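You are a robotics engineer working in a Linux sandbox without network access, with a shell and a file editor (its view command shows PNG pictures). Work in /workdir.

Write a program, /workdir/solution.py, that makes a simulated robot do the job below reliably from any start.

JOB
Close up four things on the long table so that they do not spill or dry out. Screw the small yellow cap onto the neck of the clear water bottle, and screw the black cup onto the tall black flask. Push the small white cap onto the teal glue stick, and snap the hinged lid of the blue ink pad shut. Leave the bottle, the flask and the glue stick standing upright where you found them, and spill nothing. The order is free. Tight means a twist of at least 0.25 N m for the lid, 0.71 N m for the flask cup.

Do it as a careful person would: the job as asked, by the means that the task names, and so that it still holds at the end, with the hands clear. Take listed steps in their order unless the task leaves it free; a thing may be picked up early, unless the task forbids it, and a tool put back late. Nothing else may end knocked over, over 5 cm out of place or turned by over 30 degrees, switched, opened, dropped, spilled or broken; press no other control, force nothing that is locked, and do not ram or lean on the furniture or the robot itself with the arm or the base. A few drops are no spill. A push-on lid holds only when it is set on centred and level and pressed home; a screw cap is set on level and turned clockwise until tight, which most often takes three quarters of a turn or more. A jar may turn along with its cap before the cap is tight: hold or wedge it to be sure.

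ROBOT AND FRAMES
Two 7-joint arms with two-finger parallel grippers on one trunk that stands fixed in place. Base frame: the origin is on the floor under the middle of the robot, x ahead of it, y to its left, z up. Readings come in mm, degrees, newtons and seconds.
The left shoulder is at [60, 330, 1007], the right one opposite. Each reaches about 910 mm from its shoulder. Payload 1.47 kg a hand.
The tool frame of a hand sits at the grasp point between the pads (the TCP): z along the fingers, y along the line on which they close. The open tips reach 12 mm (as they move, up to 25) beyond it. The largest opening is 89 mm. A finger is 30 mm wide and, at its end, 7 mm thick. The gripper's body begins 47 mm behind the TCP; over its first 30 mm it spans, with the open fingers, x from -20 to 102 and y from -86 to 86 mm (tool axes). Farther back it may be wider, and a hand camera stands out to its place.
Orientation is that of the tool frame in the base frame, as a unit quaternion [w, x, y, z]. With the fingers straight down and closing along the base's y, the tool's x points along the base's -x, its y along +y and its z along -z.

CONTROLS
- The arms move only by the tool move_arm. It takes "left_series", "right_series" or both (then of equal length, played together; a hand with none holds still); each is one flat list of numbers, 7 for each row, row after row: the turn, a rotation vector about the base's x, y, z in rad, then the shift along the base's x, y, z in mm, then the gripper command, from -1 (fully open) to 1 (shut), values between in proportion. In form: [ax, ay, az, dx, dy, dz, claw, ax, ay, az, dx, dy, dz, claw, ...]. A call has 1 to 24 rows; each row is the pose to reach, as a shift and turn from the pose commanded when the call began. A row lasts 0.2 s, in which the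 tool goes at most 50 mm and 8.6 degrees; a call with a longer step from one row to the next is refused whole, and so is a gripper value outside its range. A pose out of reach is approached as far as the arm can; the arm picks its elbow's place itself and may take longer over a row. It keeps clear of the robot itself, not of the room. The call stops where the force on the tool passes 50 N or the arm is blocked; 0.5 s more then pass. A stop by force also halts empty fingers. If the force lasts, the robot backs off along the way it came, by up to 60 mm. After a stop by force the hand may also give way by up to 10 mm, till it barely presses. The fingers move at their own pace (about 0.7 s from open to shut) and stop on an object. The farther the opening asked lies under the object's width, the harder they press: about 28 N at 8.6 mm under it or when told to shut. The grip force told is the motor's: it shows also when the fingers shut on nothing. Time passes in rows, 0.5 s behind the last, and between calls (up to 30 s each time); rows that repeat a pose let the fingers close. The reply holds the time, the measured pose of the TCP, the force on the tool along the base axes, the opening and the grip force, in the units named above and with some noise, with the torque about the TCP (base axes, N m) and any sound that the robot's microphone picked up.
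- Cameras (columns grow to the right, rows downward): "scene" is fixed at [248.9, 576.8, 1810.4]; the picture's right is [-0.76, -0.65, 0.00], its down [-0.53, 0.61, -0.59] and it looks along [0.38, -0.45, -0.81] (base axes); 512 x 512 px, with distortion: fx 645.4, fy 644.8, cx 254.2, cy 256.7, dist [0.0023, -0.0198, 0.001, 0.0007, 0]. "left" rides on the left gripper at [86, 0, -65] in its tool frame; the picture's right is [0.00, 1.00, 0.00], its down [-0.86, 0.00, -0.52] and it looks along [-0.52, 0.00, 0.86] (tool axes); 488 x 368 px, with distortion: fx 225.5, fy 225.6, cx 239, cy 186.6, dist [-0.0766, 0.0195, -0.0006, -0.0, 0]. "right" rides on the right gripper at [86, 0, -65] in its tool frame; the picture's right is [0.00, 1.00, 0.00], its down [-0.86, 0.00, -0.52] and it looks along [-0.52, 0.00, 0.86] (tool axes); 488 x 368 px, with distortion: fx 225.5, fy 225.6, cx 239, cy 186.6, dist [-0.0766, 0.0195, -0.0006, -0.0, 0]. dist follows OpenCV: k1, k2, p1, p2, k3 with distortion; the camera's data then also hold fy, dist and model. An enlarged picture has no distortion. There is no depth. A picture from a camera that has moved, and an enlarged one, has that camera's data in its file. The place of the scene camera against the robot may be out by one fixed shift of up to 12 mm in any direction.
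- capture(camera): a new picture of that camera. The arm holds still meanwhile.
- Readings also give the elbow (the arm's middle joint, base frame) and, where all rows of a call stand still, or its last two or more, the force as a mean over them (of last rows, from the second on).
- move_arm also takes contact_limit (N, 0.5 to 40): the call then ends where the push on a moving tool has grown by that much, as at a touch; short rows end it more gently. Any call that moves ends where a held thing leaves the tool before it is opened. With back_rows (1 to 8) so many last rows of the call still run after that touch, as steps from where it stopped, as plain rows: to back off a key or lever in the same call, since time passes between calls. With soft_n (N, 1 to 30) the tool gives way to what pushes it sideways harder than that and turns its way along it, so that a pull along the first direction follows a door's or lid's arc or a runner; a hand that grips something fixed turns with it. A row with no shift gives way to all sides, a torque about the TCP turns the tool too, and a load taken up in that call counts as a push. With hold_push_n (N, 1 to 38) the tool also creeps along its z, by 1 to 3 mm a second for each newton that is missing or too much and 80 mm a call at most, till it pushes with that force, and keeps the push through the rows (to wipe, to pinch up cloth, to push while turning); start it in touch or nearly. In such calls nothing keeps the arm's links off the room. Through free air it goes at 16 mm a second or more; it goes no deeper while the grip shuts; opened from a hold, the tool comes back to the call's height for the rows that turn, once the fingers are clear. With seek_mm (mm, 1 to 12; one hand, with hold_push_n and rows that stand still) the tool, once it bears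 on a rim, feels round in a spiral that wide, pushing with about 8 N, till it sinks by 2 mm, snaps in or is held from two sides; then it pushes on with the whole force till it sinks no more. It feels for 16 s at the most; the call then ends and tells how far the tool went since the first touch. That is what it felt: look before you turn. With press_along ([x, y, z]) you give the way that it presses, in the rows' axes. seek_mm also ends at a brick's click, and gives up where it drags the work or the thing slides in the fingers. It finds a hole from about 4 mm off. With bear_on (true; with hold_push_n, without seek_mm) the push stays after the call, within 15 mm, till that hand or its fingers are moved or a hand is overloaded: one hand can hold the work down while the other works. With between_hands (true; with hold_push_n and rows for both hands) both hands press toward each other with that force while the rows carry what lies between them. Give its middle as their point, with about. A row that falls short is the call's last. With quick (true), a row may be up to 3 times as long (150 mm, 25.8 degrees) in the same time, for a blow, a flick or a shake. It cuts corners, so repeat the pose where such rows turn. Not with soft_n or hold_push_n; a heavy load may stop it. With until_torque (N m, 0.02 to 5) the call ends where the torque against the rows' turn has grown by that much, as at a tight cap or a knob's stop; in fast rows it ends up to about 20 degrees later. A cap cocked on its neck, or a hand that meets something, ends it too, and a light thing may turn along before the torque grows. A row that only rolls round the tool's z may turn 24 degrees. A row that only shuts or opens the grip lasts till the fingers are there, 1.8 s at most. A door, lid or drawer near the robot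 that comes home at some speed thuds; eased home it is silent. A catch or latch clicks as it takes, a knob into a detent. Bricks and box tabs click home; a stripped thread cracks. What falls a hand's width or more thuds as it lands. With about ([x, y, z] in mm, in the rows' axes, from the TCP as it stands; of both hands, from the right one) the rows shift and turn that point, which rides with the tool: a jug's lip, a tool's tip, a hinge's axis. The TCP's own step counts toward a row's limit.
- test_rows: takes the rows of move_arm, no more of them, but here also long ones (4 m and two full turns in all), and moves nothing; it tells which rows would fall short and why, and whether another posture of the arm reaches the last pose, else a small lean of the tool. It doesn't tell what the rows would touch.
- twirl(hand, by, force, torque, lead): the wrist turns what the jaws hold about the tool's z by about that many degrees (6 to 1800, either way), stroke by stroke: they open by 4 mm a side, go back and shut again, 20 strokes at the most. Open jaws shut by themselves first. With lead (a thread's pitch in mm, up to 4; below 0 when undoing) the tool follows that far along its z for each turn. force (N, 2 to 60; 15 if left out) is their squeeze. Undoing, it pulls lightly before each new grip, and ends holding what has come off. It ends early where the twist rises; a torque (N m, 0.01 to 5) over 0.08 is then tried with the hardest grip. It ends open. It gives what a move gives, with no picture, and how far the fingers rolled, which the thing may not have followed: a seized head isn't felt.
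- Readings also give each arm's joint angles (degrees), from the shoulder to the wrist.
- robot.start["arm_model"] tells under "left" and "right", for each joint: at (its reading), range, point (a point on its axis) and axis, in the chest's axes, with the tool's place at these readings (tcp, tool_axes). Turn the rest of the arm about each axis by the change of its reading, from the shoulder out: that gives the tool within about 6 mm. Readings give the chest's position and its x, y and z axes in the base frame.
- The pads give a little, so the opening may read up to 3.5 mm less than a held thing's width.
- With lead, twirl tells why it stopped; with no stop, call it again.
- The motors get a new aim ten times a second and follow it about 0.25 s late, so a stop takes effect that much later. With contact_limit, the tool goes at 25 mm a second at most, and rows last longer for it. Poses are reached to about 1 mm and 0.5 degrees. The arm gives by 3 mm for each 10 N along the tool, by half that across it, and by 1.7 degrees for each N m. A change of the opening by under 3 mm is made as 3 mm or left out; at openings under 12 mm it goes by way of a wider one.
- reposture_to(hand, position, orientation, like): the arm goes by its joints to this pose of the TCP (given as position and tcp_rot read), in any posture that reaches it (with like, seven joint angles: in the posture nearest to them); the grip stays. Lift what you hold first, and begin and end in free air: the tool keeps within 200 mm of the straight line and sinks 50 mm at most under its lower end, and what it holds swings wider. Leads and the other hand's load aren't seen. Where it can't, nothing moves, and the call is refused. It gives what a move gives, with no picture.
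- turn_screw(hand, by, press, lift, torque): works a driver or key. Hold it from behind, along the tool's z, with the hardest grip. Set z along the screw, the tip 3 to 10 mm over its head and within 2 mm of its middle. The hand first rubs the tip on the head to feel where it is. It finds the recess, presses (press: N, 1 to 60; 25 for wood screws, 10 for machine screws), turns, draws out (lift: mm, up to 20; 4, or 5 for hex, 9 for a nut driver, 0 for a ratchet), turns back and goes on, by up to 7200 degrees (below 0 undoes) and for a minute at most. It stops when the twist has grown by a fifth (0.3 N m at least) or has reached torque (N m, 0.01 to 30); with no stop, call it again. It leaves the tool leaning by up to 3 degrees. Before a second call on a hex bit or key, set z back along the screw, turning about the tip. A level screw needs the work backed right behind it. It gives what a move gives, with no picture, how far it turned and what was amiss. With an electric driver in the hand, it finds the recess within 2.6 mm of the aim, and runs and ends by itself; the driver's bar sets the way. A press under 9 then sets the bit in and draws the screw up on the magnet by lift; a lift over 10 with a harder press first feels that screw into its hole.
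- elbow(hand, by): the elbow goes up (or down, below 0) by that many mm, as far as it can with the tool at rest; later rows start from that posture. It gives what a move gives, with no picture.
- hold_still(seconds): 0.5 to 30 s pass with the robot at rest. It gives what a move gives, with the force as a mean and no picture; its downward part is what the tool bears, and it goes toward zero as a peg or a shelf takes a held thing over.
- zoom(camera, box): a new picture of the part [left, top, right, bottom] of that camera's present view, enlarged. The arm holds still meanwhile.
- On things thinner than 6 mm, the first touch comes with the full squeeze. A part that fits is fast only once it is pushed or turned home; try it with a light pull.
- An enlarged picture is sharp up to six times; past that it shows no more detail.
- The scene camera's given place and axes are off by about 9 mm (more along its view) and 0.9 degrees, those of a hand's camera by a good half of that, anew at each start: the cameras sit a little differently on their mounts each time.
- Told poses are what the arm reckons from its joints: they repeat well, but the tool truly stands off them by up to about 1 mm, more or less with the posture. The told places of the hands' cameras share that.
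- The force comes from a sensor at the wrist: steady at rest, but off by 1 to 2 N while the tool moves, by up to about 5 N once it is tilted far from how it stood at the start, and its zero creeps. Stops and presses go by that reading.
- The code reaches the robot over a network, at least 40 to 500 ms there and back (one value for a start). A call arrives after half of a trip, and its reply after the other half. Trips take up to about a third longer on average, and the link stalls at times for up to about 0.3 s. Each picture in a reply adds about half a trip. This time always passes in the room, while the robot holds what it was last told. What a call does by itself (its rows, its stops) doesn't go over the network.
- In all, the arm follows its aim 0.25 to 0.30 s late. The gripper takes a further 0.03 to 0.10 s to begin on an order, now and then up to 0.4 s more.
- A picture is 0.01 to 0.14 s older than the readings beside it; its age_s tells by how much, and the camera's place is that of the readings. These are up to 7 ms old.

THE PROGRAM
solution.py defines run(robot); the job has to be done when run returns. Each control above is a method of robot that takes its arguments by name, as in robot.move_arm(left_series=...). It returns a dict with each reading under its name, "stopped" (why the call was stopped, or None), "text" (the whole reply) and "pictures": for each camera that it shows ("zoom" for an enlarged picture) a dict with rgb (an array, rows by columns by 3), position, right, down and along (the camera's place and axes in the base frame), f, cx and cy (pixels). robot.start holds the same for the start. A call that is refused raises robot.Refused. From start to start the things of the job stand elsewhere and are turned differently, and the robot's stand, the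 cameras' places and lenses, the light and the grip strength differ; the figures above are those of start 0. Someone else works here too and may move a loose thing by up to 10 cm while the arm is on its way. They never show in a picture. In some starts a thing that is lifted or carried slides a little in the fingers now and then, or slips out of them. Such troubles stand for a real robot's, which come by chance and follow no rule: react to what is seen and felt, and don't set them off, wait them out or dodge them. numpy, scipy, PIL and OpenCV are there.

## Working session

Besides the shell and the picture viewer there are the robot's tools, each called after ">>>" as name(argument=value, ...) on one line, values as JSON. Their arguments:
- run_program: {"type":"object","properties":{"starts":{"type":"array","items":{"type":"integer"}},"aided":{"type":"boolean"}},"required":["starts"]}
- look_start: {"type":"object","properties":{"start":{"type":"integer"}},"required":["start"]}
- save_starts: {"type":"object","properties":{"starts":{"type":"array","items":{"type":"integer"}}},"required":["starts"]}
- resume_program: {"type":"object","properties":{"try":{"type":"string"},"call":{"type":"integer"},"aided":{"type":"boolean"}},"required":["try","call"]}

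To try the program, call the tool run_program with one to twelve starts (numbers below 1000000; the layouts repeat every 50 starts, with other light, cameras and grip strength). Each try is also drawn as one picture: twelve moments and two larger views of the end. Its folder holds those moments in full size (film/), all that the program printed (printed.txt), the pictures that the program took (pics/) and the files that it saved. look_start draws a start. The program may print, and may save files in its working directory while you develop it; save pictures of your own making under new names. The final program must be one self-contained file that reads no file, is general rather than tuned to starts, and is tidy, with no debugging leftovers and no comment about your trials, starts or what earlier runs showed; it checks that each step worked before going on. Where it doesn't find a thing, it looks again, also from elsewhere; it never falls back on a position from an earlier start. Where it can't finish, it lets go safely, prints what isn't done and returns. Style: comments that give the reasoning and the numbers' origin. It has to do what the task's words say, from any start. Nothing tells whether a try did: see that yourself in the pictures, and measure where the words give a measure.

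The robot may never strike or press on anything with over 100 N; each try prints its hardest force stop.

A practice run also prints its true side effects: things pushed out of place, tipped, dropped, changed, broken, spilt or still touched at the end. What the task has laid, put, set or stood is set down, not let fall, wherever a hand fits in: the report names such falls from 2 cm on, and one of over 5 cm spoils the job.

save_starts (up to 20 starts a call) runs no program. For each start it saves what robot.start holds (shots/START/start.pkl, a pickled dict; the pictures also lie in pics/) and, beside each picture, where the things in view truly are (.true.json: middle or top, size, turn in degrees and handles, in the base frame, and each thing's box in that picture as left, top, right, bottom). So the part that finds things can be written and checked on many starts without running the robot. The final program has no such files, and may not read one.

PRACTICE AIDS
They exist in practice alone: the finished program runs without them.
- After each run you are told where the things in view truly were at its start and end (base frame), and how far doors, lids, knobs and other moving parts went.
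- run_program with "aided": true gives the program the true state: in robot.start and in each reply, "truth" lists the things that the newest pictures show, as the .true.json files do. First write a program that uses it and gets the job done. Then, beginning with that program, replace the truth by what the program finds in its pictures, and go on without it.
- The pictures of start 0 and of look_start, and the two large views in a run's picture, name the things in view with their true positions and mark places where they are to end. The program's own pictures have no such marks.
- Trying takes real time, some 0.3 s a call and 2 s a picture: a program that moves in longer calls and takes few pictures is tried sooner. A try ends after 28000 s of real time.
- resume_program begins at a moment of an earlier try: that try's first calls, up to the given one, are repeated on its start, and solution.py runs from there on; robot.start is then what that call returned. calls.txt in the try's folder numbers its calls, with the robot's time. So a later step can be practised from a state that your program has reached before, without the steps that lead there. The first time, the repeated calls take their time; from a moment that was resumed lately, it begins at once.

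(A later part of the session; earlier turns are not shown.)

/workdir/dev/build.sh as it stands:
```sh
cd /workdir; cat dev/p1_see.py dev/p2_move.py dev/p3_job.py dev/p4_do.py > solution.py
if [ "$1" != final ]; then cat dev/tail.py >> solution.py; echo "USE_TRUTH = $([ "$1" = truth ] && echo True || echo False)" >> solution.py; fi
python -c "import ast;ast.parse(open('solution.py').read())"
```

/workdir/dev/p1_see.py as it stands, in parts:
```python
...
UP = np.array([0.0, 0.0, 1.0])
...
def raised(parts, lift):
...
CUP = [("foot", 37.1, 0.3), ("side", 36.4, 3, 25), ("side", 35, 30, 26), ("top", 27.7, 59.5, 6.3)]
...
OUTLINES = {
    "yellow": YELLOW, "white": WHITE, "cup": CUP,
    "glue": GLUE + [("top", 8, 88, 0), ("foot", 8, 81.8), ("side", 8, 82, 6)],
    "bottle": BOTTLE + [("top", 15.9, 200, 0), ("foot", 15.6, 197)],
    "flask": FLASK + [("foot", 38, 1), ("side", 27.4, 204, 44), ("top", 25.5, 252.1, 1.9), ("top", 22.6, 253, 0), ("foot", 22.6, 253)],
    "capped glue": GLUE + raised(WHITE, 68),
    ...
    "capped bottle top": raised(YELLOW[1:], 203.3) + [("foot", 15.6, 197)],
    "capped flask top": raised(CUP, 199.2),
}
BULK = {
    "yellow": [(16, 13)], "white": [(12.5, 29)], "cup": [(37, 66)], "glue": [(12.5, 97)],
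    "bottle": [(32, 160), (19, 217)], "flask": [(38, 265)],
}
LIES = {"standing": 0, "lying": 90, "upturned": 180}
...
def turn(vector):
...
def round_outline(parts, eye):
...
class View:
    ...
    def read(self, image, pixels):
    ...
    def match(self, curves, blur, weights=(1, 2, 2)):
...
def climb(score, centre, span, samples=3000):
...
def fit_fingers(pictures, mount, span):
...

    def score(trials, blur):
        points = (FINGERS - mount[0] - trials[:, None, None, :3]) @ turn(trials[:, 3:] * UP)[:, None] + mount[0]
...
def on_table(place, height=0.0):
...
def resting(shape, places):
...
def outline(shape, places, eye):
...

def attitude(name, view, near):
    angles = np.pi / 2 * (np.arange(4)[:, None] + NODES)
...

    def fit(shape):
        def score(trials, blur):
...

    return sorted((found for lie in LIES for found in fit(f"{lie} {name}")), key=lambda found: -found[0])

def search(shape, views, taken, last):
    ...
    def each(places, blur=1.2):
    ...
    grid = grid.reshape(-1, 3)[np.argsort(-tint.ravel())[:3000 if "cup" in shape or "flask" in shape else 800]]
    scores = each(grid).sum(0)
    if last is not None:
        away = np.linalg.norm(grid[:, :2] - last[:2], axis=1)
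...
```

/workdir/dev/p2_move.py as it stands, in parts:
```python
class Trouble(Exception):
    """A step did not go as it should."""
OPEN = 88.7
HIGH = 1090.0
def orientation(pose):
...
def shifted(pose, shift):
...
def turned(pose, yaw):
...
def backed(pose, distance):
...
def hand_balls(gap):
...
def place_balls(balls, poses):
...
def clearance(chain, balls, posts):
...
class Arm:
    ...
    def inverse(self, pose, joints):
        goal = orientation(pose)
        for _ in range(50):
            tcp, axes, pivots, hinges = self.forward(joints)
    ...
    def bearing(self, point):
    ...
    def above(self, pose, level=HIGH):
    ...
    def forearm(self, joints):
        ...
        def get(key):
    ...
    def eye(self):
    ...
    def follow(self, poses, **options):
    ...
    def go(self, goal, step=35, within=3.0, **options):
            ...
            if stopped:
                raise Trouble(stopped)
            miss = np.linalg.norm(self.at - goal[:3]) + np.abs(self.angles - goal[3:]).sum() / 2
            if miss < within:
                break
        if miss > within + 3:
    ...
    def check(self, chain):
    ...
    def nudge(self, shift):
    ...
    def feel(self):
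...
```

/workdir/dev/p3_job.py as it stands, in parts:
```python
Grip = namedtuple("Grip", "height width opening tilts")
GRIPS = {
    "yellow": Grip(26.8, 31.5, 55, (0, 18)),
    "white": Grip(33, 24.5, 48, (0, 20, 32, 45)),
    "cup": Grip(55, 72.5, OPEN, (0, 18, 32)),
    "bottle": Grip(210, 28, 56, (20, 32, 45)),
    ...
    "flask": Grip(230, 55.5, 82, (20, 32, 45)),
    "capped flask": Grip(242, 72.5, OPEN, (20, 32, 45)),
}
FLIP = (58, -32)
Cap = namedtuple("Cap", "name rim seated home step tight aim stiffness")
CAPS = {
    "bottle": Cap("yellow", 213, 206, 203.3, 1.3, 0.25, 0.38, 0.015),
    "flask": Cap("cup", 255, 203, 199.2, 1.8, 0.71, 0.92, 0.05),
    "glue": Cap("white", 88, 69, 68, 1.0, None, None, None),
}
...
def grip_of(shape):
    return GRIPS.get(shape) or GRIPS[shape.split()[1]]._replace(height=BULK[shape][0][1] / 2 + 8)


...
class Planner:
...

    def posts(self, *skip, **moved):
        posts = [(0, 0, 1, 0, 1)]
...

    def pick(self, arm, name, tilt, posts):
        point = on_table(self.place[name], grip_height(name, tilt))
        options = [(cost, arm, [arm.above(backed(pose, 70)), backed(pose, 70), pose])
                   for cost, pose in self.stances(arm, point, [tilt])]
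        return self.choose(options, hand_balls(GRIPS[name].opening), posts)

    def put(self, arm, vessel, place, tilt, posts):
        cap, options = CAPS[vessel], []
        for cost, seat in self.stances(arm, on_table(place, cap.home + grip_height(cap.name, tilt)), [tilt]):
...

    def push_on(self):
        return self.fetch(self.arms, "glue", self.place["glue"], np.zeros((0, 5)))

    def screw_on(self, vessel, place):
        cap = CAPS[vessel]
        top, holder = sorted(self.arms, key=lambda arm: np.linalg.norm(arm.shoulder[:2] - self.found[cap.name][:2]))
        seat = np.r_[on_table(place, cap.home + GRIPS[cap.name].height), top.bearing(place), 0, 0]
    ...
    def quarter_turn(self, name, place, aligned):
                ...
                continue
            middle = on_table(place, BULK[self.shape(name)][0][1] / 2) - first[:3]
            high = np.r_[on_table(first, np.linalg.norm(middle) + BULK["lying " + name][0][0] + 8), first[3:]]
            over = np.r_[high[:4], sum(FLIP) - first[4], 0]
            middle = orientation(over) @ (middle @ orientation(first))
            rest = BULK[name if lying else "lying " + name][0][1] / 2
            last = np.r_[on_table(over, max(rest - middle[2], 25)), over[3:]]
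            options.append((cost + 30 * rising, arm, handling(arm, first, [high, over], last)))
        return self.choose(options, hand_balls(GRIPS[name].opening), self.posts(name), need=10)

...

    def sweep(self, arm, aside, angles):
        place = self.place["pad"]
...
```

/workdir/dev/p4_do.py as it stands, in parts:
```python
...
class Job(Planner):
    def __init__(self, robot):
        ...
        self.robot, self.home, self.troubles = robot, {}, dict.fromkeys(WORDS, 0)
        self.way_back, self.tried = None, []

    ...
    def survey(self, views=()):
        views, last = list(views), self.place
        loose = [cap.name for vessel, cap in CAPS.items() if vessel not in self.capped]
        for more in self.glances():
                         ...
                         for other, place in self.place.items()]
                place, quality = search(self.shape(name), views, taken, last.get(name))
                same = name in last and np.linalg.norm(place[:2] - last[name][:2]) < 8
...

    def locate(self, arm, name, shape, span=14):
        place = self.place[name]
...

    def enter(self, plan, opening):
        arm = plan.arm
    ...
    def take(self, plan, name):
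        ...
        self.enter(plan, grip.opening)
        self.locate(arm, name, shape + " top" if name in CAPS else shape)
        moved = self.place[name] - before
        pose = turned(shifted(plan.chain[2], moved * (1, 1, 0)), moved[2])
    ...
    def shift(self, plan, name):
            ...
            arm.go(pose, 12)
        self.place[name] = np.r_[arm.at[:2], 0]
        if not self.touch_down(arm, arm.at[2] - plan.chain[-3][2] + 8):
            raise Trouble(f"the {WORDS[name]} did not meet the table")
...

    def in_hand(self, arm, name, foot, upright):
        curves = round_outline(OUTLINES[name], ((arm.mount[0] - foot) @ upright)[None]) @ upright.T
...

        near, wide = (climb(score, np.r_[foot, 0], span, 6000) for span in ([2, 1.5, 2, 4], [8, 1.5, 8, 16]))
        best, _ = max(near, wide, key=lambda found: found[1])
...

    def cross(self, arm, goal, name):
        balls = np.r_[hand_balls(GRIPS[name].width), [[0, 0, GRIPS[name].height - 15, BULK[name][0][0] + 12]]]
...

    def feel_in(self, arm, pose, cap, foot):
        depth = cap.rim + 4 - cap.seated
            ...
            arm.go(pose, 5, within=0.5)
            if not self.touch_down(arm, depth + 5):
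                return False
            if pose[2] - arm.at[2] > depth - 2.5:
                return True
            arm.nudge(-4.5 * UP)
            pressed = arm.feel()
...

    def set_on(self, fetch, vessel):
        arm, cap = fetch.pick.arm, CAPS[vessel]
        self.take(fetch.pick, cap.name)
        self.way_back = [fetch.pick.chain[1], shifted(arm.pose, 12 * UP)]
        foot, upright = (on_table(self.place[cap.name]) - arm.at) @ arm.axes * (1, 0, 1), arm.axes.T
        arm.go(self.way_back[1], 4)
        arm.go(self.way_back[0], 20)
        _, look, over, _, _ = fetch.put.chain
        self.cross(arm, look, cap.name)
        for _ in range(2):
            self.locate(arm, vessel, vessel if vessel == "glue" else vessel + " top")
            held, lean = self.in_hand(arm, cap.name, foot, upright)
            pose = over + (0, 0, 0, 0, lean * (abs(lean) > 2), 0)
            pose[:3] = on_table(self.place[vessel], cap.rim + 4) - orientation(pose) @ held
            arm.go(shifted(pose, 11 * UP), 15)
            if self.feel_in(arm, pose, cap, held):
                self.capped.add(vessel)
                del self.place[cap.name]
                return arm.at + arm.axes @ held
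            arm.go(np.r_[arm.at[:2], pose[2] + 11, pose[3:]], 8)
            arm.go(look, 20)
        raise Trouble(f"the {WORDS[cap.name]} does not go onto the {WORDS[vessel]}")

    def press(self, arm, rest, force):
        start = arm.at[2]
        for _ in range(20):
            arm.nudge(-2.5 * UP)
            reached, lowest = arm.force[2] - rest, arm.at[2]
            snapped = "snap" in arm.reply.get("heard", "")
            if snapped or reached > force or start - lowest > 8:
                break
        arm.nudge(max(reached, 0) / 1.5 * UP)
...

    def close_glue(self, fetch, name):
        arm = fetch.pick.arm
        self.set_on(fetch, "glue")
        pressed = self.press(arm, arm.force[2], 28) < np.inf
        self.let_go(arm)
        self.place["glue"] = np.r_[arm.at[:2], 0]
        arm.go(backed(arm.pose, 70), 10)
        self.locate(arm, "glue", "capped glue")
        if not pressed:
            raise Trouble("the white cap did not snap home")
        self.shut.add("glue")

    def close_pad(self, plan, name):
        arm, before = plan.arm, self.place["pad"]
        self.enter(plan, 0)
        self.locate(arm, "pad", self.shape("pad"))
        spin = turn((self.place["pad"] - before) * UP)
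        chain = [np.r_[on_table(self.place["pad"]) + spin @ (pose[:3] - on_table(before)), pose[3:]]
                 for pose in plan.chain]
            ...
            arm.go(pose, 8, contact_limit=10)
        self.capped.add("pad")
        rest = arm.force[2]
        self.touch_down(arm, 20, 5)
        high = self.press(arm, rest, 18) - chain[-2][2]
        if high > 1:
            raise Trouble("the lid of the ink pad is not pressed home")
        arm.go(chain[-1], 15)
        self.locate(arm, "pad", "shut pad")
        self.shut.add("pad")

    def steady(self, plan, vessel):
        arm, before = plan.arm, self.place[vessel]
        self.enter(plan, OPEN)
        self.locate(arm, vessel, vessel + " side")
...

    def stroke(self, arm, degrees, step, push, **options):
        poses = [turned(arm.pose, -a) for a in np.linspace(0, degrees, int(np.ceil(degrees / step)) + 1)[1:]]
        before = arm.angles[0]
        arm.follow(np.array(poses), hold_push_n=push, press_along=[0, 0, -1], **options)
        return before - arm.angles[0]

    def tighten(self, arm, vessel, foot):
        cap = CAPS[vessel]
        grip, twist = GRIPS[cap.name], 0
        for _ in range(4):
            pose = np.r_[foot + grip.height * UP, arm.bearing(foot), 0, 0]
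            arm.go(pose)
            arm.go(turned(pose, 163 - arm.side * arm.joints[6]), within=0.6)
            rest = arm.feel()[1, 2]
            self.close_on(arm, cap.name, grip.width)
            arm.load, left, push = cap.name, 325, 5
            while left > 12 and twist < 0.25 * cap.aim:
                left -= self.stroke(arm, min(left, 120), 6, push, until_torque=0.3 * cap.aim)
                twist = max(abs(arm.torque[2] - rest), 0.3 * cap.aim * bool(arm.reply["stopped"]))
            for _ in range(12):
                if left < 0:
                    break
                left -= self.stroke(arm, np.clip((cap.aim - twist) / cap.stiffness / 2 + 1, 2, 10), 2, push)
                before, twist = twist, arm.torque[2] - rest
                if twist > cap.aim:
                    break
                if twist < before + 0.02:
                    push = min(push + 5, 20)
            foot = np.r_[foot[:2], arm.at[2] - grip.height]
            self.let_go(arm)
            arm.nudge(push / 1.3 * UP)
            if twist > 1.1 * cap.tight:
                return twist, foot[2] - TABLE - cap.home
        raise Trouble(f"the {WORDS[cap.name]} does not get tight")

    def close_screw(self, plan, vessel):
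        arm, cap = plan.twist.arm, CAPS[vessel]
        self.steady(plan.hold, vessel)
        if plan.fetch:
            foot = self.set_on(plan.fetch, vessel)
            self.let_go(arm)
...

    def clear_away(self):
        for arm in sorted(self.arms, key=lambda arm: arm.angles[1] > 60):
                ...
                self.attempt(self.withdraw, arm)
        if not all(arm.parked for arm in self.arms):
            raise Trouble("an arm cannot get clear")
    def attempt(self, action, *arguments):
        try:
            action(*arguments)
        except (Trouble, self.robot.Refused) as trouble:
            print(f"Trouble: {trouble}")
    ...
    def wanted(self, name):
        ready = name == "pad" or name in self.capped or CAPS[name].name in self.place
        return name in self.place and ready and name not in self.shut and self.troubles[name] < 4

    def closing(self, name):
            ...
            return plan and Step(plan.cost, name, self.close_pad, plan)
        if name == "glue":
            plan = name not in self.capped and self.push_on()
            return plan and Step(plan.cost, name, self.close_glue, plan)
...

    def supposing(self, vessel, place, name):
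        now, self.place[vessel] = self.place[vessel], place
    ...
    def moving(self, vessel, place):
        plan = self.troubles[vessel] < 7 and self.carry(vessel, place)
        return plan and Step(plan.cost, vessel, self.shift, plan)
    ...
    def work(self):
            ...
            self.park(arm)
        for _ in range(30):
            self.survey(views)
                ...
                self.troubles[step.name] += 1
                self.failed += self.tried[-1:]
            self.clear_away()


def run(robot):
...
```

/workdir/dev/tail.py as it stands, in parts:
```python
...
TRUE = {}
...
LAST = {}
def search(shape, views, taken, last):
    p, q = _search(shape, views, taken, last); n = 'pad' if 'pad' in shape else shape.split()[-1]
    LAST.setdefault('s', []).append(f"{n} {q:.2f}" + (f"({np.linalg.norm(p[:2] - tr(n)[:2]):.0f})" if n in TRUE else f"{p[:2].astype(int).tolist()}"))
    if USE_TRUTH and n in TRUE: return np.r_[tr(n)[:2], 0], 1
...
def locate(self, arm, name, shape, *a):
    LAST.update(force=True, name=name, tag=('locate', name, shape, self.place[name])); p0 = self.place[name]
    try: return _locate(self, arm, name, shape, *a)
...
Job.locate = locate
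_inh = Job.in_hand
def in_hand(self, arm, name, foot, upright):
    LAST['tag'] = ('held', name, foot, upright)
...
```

```bash
cd /workdir; python - <<'E'
def edit(p,pairs):
    s=open(p).read()
    for a,b in pairs:
        if isinstance(a,tuple):
            i=s.index(a[0]); j=s.index(a[1],i); s=s[:i]+b+s[j:]
        else:
            assert s.count(a)==1,(p,a,s.count(a)); s=s.replace(a,b)
    open(p,'w').write(s)
edit('dev/p1_see.py',[
('''    "capped flask top": raised(CUP, 199.2),
}
''','''    "capped flask top": raised(CUP, 199.2),
}
OUTLINES.update({"glue top": OUTLINES["glue"], "capped glue top": OUTLINES["capped glue"]})
'''),
('''def attitude(name''','''def fit(shape, view, near, span=14):
    weights = (0.2, 0, 3) if "bottle top" in shape else (1, 2, 2)
    return climb(lambda trials, blur: view.match(outline(shape, trials, view.eye), blur, weights),
                 near, [span, span, 20 * ("pad" in shape)])


def attitude(name'''),
('''    def fit(shape):''','''    def fits(shape):'''),
('''    return sorted((found for lie in LIES for found in fit(f"{lie} {name}")), key=lambda found: -found[0])''',
 '''    return max((found for lie in LIES for found in fits(f"{lie} {name}")), key=lambda found: found[0])'''),
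('''    scores = each(grid).sum(0)
''','''    if "lying" in shape:
        grid = np.concatenate([grid[::2] + (0, 0, azimuth) for azimuth in range(0, 180, 30)])
    scores = each(grid).sum(0)
'''),
])
edit('dev/p2_move.py',[
('''                raise Trouble(stopped)
            miss''','''                raise Trouble(stopped)
            if self.load and self.gap < 8:
                raise Trouble(f"the {self.hand} hand is empty")
            miss'''),
])
edit('dev/p3_job.py',[
('''    "capped flask": Grip(242, 72.5, OPEN, (20, 32, 45)),
''','''    "capped flask": Grip(242, 72.5, OPEN, (20, 32, 45)),
    "capped glue": Grip(102, 24.5, 48, (0, 20, 32, 45)),
'''),
('"name rim seated home step tight aim stiffness"','"name rim seated home step slack tight aim stiffness"'),
('203.3, 1.3, 0.25','203.3, 1.3, 3.0, 0.25'),('199.2, 1.8, 0.71','199.2, 1.8, 5.5, 0.71'),('68, 1.0, None','68, 1.0, 6.0, None'),
('''    return GRIPS.get(shape) or GRIPS[shape.split()[1]]._replace(height=BULK[shape][0][1] / 2 + 8)
''','''    grip = GRIPS.get(shape) or GRIPS[shape.split()[1]]
    return grip._replace(height=BULK[shape][0][1] / 2 + 8) if "lying" in shape else grip
'''),
(('''    def pick(self''','''    def put(self'''),'''    def pick(self, arm, name, tilt, posts):
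        shape = self.shape(name)
        point = on_table(self.place[name], grip_height(shape, tilt))
        options = [(cost, arm, [arm.above(backed(pose, 70)), backed(pose, 70), pose])
                   for cost, pose in self.stances(arm, point, [tilt])]
        return self.choose(options, hand_balls(grip_of(shape).opening), posts)

'''),
('''    def push_on(self):
''','''    def push_on(self):
        if "glue" in self.capped:
            pick = cheapest(self.pick(arm, "glue", tilt, self.posts("glue"))
                            for arm in self.arms for tilt in GRIPS["capped glue"].tilts)
            return pick and Fetch(pick.cost, pick, None)
'''),
('''    def screw_on(self''','''    def lifting(self, arm, start, goal, name, posts):
        radius = BULK["lying " + name][0][0]
        middle = (on_table(self.place[name], BULK[name][0][1] / 2) - start[:3]) @ orientation(start)
        balls = np.r_[hand_balls(GRIPS[name].width), [[*middle, radius]]]
        options = []
        for lift, share in itertools.product((15, 45), np.arange(0, 0.9, 0.08)):
            low = shifted(start, lift * UP)
            rise = np.r_[(low + share * (goal - low))[:2], low[2], goal[3:] if share else low[3:]]
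            if share and not self.inside(rise[None, :2], 25):
                continue
            for level in (goal[2], goal[2] + 60, HIGH):
                chain = [low, rise, arm.above(rise, level), arm.above(goal, level), goal]
                options.append((0.5 * np.linalg.norm((goal - rise)[:2]) + lift + 0.5 * (level - goal[2]), arm, chain))
        need = min(15, clearance(np.array([start, goal])[:1], balls, posts) - 2,
                   clearance(goal[None], balls, posts) - 2)
        plan = self.choose(options, balls, posts, need)
        back = backed(start, 70)
        return plan.chain if plan else [shifted(start, 15 * UP), back, arm.above(back), arm.above(goal), goal]

    def screw_on(self'''),
('''            middle = on_table(place, BULK[self.shape(name)][0][1] / 2) - first[:3]
            high = np.r_[on_table(first, np.linalg.norm(middle) + BULK["lying " + name][0][0] + 8), first[3:]]
            over = np.r_[high[:4], sum(FLIP) - first[4], 0]
            middle = orientation(over) @ (middle @ orientation(first))
            rest = BULK[name if lying else "lying " + name][0][1] / 2
            last = np.r_[on_table(over, max(rest - middle[2], 25)), over[3:]]
            options.append((cost + 30 * rising, arm, handling(arm, first, [high, over], last)))
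''','''            held = (on_table(place, BULK[self.shape(name)][0][1] / 2) - first[:3]) @ orientation(first)
            last = np.r_[on_table(place, BULK[name if lying else "lying " + name][0][1] / 2), first[3], sum(FLIP) - first[4], 0]
            last = shifted(last, -orientation(last) @ held)
            level = np.linalg.norm(held) + BULK["lying " + name][0][0] + 8
            carried = [np.r_[on_table(pose, level), pose[3:]] for pose in (first, last)]
            options.append((cost + 30 * rising, arm, handling(arm, first, carried, last)))
'''),
('''    def sweep(self''','''    def recover(self, name):
        place, found, shape = self.place[name], self.found[name], self.shape(name)
        plan = self.tipped(name) and self.inside(place[None, :2], 20) and self.quarter_turn(name, place, "lying" in shape)
        if plan:
            return plan
        spots, gaps = self.free_spots(name)
        far = np.linalg.norm((spots - found)[:, :2], axis=1)
        better = self.tipped(name) | (far < np.linalg.norm((place - found)[:2]) - 40)
        for spot in spread(spots[better], (0.3 * far - np.minimum(gaps, 100))[better], 15, 60):
            site = self.tipped(name) and self.quarter_turn(name, spot, False)
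            if site or not self.tipped(name):
                plan = self.move_cap(name, np.r_[spot[:2], site.chain[2][3] if site else 0])
            if plan:
                return plan
        return None

    def sweep(self'''),
('''    def posts(self''','''    def tipped(self, name):
        return self.shape(name).split()[0] in ("lying", "upturned")

    def posts(self'''),
])
edit('dev/p4_do.py',[
('''        self.way_back, self.tried = None, []''','''        self.way_back, self.tried, self.screwed = [], [], dict.fromkeys(HOLD_WIDTH, 0)'''),
(('''                place, quality = search(self.shape''','''                sure &='''),'''                shapes = {self.shape(name), "standing " + name, "lying " + name} if name in self.lie else [self.shape(name)]
                place, quality, shape = max(((*search(shape, views, taken, last.get(name)), shape) for shape in sorted(shapes)),
                                            key=lambda found: found[1])
                same = name in last and np.linalg.norm(place[:2] - last[name][:2]) < (14 if name in self.lie else 8)
                if quality > 0.6 * FOUND[name]:
                    self.place[name] = last[name] if same else place
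                    if name in self.lie:
                        self.lie[name] = lay[name] if same else shape
'''),
('''        views, last = list(views), self.place
''','''        views, last, lay = list(views), self.place, dict(self.lie)
'''),
(('''    def locate(self''','''    def enter(self'''),'''    def close_up(self, arm, shape, place, span=14):
        around = place + [(a * span, b * span, 0) for a in (1, -1) for b in (1, -1)]
        return arm.view(outline(shape, around, arm.eye))

    def locate(self, arm, name, shape):
        place = self.place[name]
        for _ in range(2):
            before = place
            place, quality = fit(shape, self.close_up(arm, shape, before), before)
            if quality > 0.2 and np.linalg.norm((place - before)[:2]) < 10:
                self.place[name] = place
                return
        raise Trouble(f"the {WORDS[name]} is not where it was")

    def examine(self, arm, name):
        before, expected = self.place[name], self.shape(name)
        quality, shape, place = attitude(name, self.close_up(arm, expected, before, 30), before)
        if quality < 0.22:
            raise Trouble(f"the {WORDS[name]} is not where it was")
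        self.lie[name], self.place[name] = shape, place
        if shape != expected or abs(place[2] - before[2]) > 25:
            raise Trouble(f"the {WORDS[name]} is {shape.split()[0]}, otherwise than it seemed")

    def looks_closed(self, arm, name):
        shapes = ("pad", "shut pad") if name == "pad" else (f"{name} top", f"capped {name} top")
        view = self.close_up(arm, shapes[name != "pad"], self.place[name])
        (_, as_open), (_, as_closed) = (fit(shape, view, self.place[name]) for shape in shapes)
        return as_closed - as_open > (0.15 if name == "pad" else -0.12)

    def find(self, arm, name):
        if name in self.capped - self.shut and not self.looks_closed(arm, name):
            self.capped.remove(name)
            raise Trouble(f"the {WORDS[CAPS[name].name]} is not on the {WORDS[name]}")
        if name in self.lie:
            self.examine(arm, name)
        else:
            self.locate(arm, name, self.shape(name) + " top" * (name in CAPS))

'''),
('''        self.locate(arm, name, shape + " top" if name in CAPS else shape)
''','''        self.find(arm, name)
'''),
('''        self.place[name] = np.r_[arm.at[:2], 0]
        if not self.touch_down''','''        self.place[name] = np.r_[arm.at[:2], 0]
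        if not self.touch_down'''),
(('''    def in_hand(self''','''        def score'''),'''    def shift_cap(self, plan, vessel):
        name, first, last = CAPS[vessel].name, plan.chain[2], plan.chain[-3]
        shape = self.lie.setdefault(name, "standing " + name)
        spin = orientation(last) @ orientation(first).T
        top = spin @ resting(shape, self.place[name][None])[1][0, :, 2]
        middle = last[:3] + spin @ (on_table(self.place[name], BULK[shape][0][1] / 2) - first[:3])
        self.shift(plan, name)
        self.lie[name] = f"{('upturned', 'lying', 'standing')[round(top[2]) + 1]} {name}"
        self.place[name] = np.r_[middle[:2], np.degrees(np.arctan2(top[1], top[0])) * (abs(top[2]) < 0.5)]

    def in_hand(self, arm, name, foot, upright):
        curves = round_outline(OUTLINES[name], ((arm.mount[0] - foot) @ upright)[None]) @ upright.T
        expected = arm.at + (foot + curves) @ arm.axes.T
        view = arm.view(np.array([expected + 10 * d for d in np.r_[np.eye(3), -np.eye(3)]]))

'''),
('''[8, 1.5, 8, 16]''','''[8, 1.5, 12, 16]'''),
(('''    def cross(self''','''    def feel_in'''),''),
('''depth - 2.5:''','''depth - cap.slack:'''),
('''            if not self.touch_down(arm, depth + 5):
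                return False
''','''            if not self.touch_down(arm, depth + 5) or arm.gap < 8:
                return False
'''),
(('''    def set_on(self''','''    def press(self'''),'''    def set_on(self, fetch, vessel):
        arm, cap = fetch.pick.arm, CAPS[vessel]
        self.take(fetch.pick, cap.name)
        foot, upright = (on_table(self.place[cap.name]) - arm.at) @ arm.axes * (1, 0, 1), arm.axes.T
        _, look, over, _, _ = fetch.put.chain
        holders = [as_posts(np.r_[place_balls(hand_balls(OPEN), other.pose[None]), other.forearm(other.joints)])
                   for other in self.arms if other is not arm and not other.parked]
        chain = self.lifting(arm, arm.pose, look, cap.name, np.concatenate([self.posts(cap.name), *holders]))
        arm.check(chain)
        self.way_back = []
        for pose in chain:
            arm.go(pose, 25 if self.way_back else 5)
            self.way_back.insert(0, pose)
        for _ in range(2):
            self.find(arm, vessel)
            held, lean = self.in_hand(arm, cap.name, foot, upright)
            pose = over + (0, 0, 0, 0, lean * (abs(lean) > 2), 0)
            pose[:3] = on_table(self.place[vessel], cap.rim + 4) - orientation(pose) @ held
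            arm.go(shifted(pose, 11 * UP), 15)
            seated = self.attempt(self.feel_in, arm, pose, cap, held)
            if seated or arm.gap < 8:
                self.capped.add(vessel)
                del self.place[cap.name]
                if not seated:
                    raise Trouble(f"the {WORDS[cap.name]} slipped out over the {WORDS[vessel]}")
                return arm.at + arm.axes @ held
            arm.go(np.r_[arm.at[:2], pose[2] + 11, pose[3:]], 8)
            arm.go(look, 20)
        raise Trouble(f"the {WORDS[cap.name]} does not go onto the {WORDS[vessel]}")

'''),
(('''    def close_glue(self''','''    def close_pad'''),'''    def close_glue(self, fetch, name):
        arm = fetch.pick.arm
        if fetch.put:
            self.set_on(fetch, name)
        else:
            self.take(fetch.pick, name)
        pressed = self.press(arm, arm.force[2], 28) < np.inf
        self.let_go(arm)
        self.place[name] = np.r_[arm.at[:2], 0]
        arm.go(backed(arm.pose, 70), 10)
        self.find(arm, name)
        if not pressed:
            raise Trouble("the white cap did not snap home")
        print("The white cap is pressed home on the glue stick.")
        self.shut.add(name)

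'''),
('''        arm, before = plan.arm, self.place["pad"]
        self.enter(plan, 0)
        self.locate(arm, "pad", self.shape("pad"))
        spin = turn((self.place["pad"] - before) * UP)
        chain = [np.r_[on_table(self.place["pad"]) +''','''        arm, before = plan.arm, self.place[name]
        self.enter(plan, 0)
        self.find(arm, name)
        spin = turn((self.place[name] - before) * UP)
        chain = [np.r_[on_table(self.place[name]) +'''),
('''        self.capped.add("pad")
        rest''','''        rest'''),
('''        if high > 1:
            raise Trouble("the lid of the ink pad is not pressed home")
        arm.go(chain[-1], 15)
        self.locate(arm, "pad", "shut pad")
        self.shut.add("pad")
''','''        arm.go(chain[-1], 15)
        if not self.looks_closed(arm, name) or high > 2:
            raise Trouble("the lid of the ink pad is not pressed home")
        print("The lid of the ink pad is shut.")
        self.capped.add(name)
        self.shut.add(name)
'''),
(('''    def stroke(self''','''    def clear_away'''),'''    def stroke(self, arm, degrees, step, push, **options):
        poses = [turned(arm.pose, -a) for a in np.linspace(0, degrees, int(np.ceil(abs(degrees) / step)) + 1)[1:]]
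        before = arm.angles[0]
        arm.follow(np.array(poses), hold_push_n=push, press_along=[0, 0, -1], **options)
        return before - arm.angles[0]

    def tighten(self, arm, vessel, axis):
        cap = CAPS[vessel]
        grip, twist = GRIPS[cap.name], 0
        for _ in range(5):
            sunk = (cap.seated - cap.home) * min(self.screwed[vessel] / 300, 1)
            pose = np.r_[on_table(axis, cap.seated - sunk + grip.height), arm.bearing(axis), 0, 0]
            arm.go(pose)
            arm.go(turned(pose, 163 - arm.side * arm.joints[6]), within=0.6)
            rest = arm.feel()[1, 2]
            self.close_on(arm, cap.name, grip.width)
            arm.load, left, push = cap.name, 325, 5
            while left > 12 and twist < 0.25 * cap.aim:
                left -= self.stroke(arm, min(left, 120), 6, push, until_torque=0.3 * cap.aim)
                twist = max(abs(arm.torque[2] - rest), 0.3 * cap.aim * bool(arm.reply["stopped"]))
            for _ in range(12):
                if left < 0:
                    break
                left -= self.stroke(arm, np.clip((cap.aim - twist) / cap.stiffness / 2 + 1, 2, 10), 2, push)
                before, twist = twist, arm.torque[2] - rest
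                if twist > cap.aim:
                    break
                if twist < before + 0.02:
                    push = min(push + 5, 20)
            self.screwed[vessel] += 325 - left
            if twist > cap.tight and self.screwed[vessel] < 150:
                print(f"The {WORDS[cap.name]} binds too early: turning it back.")
                self.screwed[vessel] += self.stroke(arm, left - 325, 5, 2)
                twist = 0
            self.let_go(arm)
            arm.nudge(push / 1.3 * UP)
            if twist > 1.1 * cap.tight:
                return twist
        raise Trouble(f"the {WORDS[cap.name]} does not get tight")

    def close_screw(self, plan, vessel):
        arm, cap = plan.twist.arm, CAPS[vessel]
        self.steady(plan.hold, vessel)
        if plan.fetch:
            axis = self.set_on(plan.fetch, vessel)
            self.let_go(arm)
        else:
            self.enter(plan.twist, GRIPS[cap.name].opening)
            self.find(arm, vessel)
            axis = self.place[vessel]
            arm.go(np.r_[axis[:2], arm.pose[2:]])
        twist = self.tighten(arm, vessel, axis)
        print(f"The {WORDS[cap.name]} is on the {WORDS[vessel]}, tight with {twist:.2f} N m.")
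        self.shut.add(vessel)

    def put_down(self, arm):
        if arm.load and arm.gap > 8:
            if self.way_back and arm.load in self.place:
                arm.go(np.r_[arm.at[:2], max(arm.at[2], self.way_back[0][2]), arm.angles], 8)
                for pose in self.way_back:
                    arm.go(pose, 20)
            self.touch_down(arm, 125)

'''),
('''        if not all(arm.parked''','''        self.way_back = []
        if not all(arm.parked'''),
('''            action(*arguments)
''','''            return action(*arguments) is not False
'''),
('''            return False
        return True

    def wanted''','''            return False

    def wanted'''),
('''self.troubles[name] < 4''','''self.troubles[name] < 9'''),
('''self.troubles[vessel] < 7''','''self.troubles[vessel] < 12'''),
(('''        if name == "glue":
            plan = name not in''','''    def supposing'''),'''        cap = CAPS[name].name
        strayed = cap in self.place and np.linalg.norm((self.place[cap] - self.found[cap])[:2]) > 50
        tipped = cap in self.place and self.tipped(cap)
        here = not tipped and (self.push_on() if name == "glue" else self.screw_on(name, self.place[name]))
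        back = (tipped or strayed and not here) and self.recover(cap)
        if back:
            return Step(back.cost, name, self.shift_cap, back)
        if name == "glue" or tipped:
            return Step(here.cost, name, self.close_glue, here) if here else None
        near = None if here and (here.cost < 130 or name in self.home) else self.bring_near(name)
        plan = cheapest([here, near])
        return plan and Step(plan.cost, name, self.close_screw if plan is here else self.shift, plan)

'''),
('''        for _ in range(30):''','''        for _ in range(50):'''),
('''                self.failed += self.tried[-1:]
''','''                self.failed += self.tried[-1:]
                if step.name in CAPS:
                    self.lie.setdefault(CAPS[step.name].name, "standing " + CAPS[step.name].name)
'''),
])
edit('dev/tail.py',[
("LAST.update(force=True, name=name, tag=('locate', name, shape, self.place[name]))","LAST.update(name=name, tag=('locate', name, shape, self.place[name]))"),
("_inh = Job.in_hand\n",'''_ex = Job.examine
def examine(self, arm, name):
    LAST['tag'] = ('examine', name, self.shape(name), self.place[name]); p0, s0 = self.place[name], self.shape(name)
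    try: return _ex(self, arm, name)
    finally: print(f"  #{self.robot.n} {arm.hand[0]} examine {s0} {r1(p0)} -> {self.shape(name)} {r1(self.place[name])} q{LAST['a']:.2f} true {r1(tr(name))} {TRUE.get(name, {}).get('tilt')}")
Job.examine = examine
_att = attitude
def attitude(*a):
    o = _att(*a); LAST['a'] = o[0]; return o
wrap(Job, 'looks_closed', lambda s, o, arm, n: print(f"  #{s.robot.n} looks_closed {n} {o}"))
wrap(Planner, 'lifting', lambda s, o, *a: print('  lifting', [r1(p[:4].round()) for p in o]))
_inh = Job.in_hand
'''),
('''f"{n} {q:.2f}"''','''f"{shape if shape.split()[0] in LIES else n} {q:.2f}"'''),
])
E
grep -n "def clearance" -A4 dev/p2_move.py; bash dev/build.sh log; python -m pyflakes solution.py 2>/dev/null | head
```

```text
59:def clearance(chain, balls, posts):
60-    poses = np.concatenate([chain[:1]] + [between(a, b, 12, 12) for a, b in zip(chain, chain[1:])])
61-    return room(place_balls(balls, poses), posts)
62-
63-
```

```bash
cd /workdir; ls; ls dev; wc -l dev/p*.py dev/tail.py; cat dev/build.sh; cat dev/sum.sh
```

```text
dev
pics
runs
shots
solution.py
start0
bak1
base.py
build.sh
bundle.py
bundle2.py
cal0.pkl
cal0.py
cal1.py
cam.py
f15.png
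f16.png
kin.py
last.sh
m.png
mont.py
mounts.pkl
mv.py
ov.py
p1_see.py
p2_move.py
p3_job.py
p4_do.py
plan.png
plan.py
rings.py
scene_0.png
scene_18.png
scene_27.png
scene_36.png
scene_45.png
scene_9.png
sol_023.py
sum.sh
summ.py
t_col.py
t_fing.py
t_held.py
t_plan.py
t_srch.py
tail.py
truth.py
x_flip.py
x_meas.py
x_slip.py
  316 dev/p1_see.py
  247 dev/p2_move.py
  318 dev/p3_job.py
  458 dev/p4_do.py
   23 dev/plan.py
   90 dev/tail.py
 1452 total
cd /workdir; cat dev/p1_see.py dev/p2_move.py dev/p3_job.py dev/p4_do.py > solution.py
if [ "$1" != final ]; then cat dev/tail.py >> solution.py; echo "USE_TRUTH = $([ "$1" = truth ] && echo True || echo False)" >> solution.py; fi
python -c "import ast;ast.parse(open('solution.py').read())"
for d in /workdir/runs/$1_*; do echo "== $(basename $d) $(grep -c . $d/calls.txt) calls, feels $(grep -c ' feel ' $d/printed.txt)"; grep -E "Trouble|Traceback|Error|tight with|Not done|stopped=[^N]" $d/printed.txt | grep -v "as much as was asked\|the torque" | cut -c1-220; done
```

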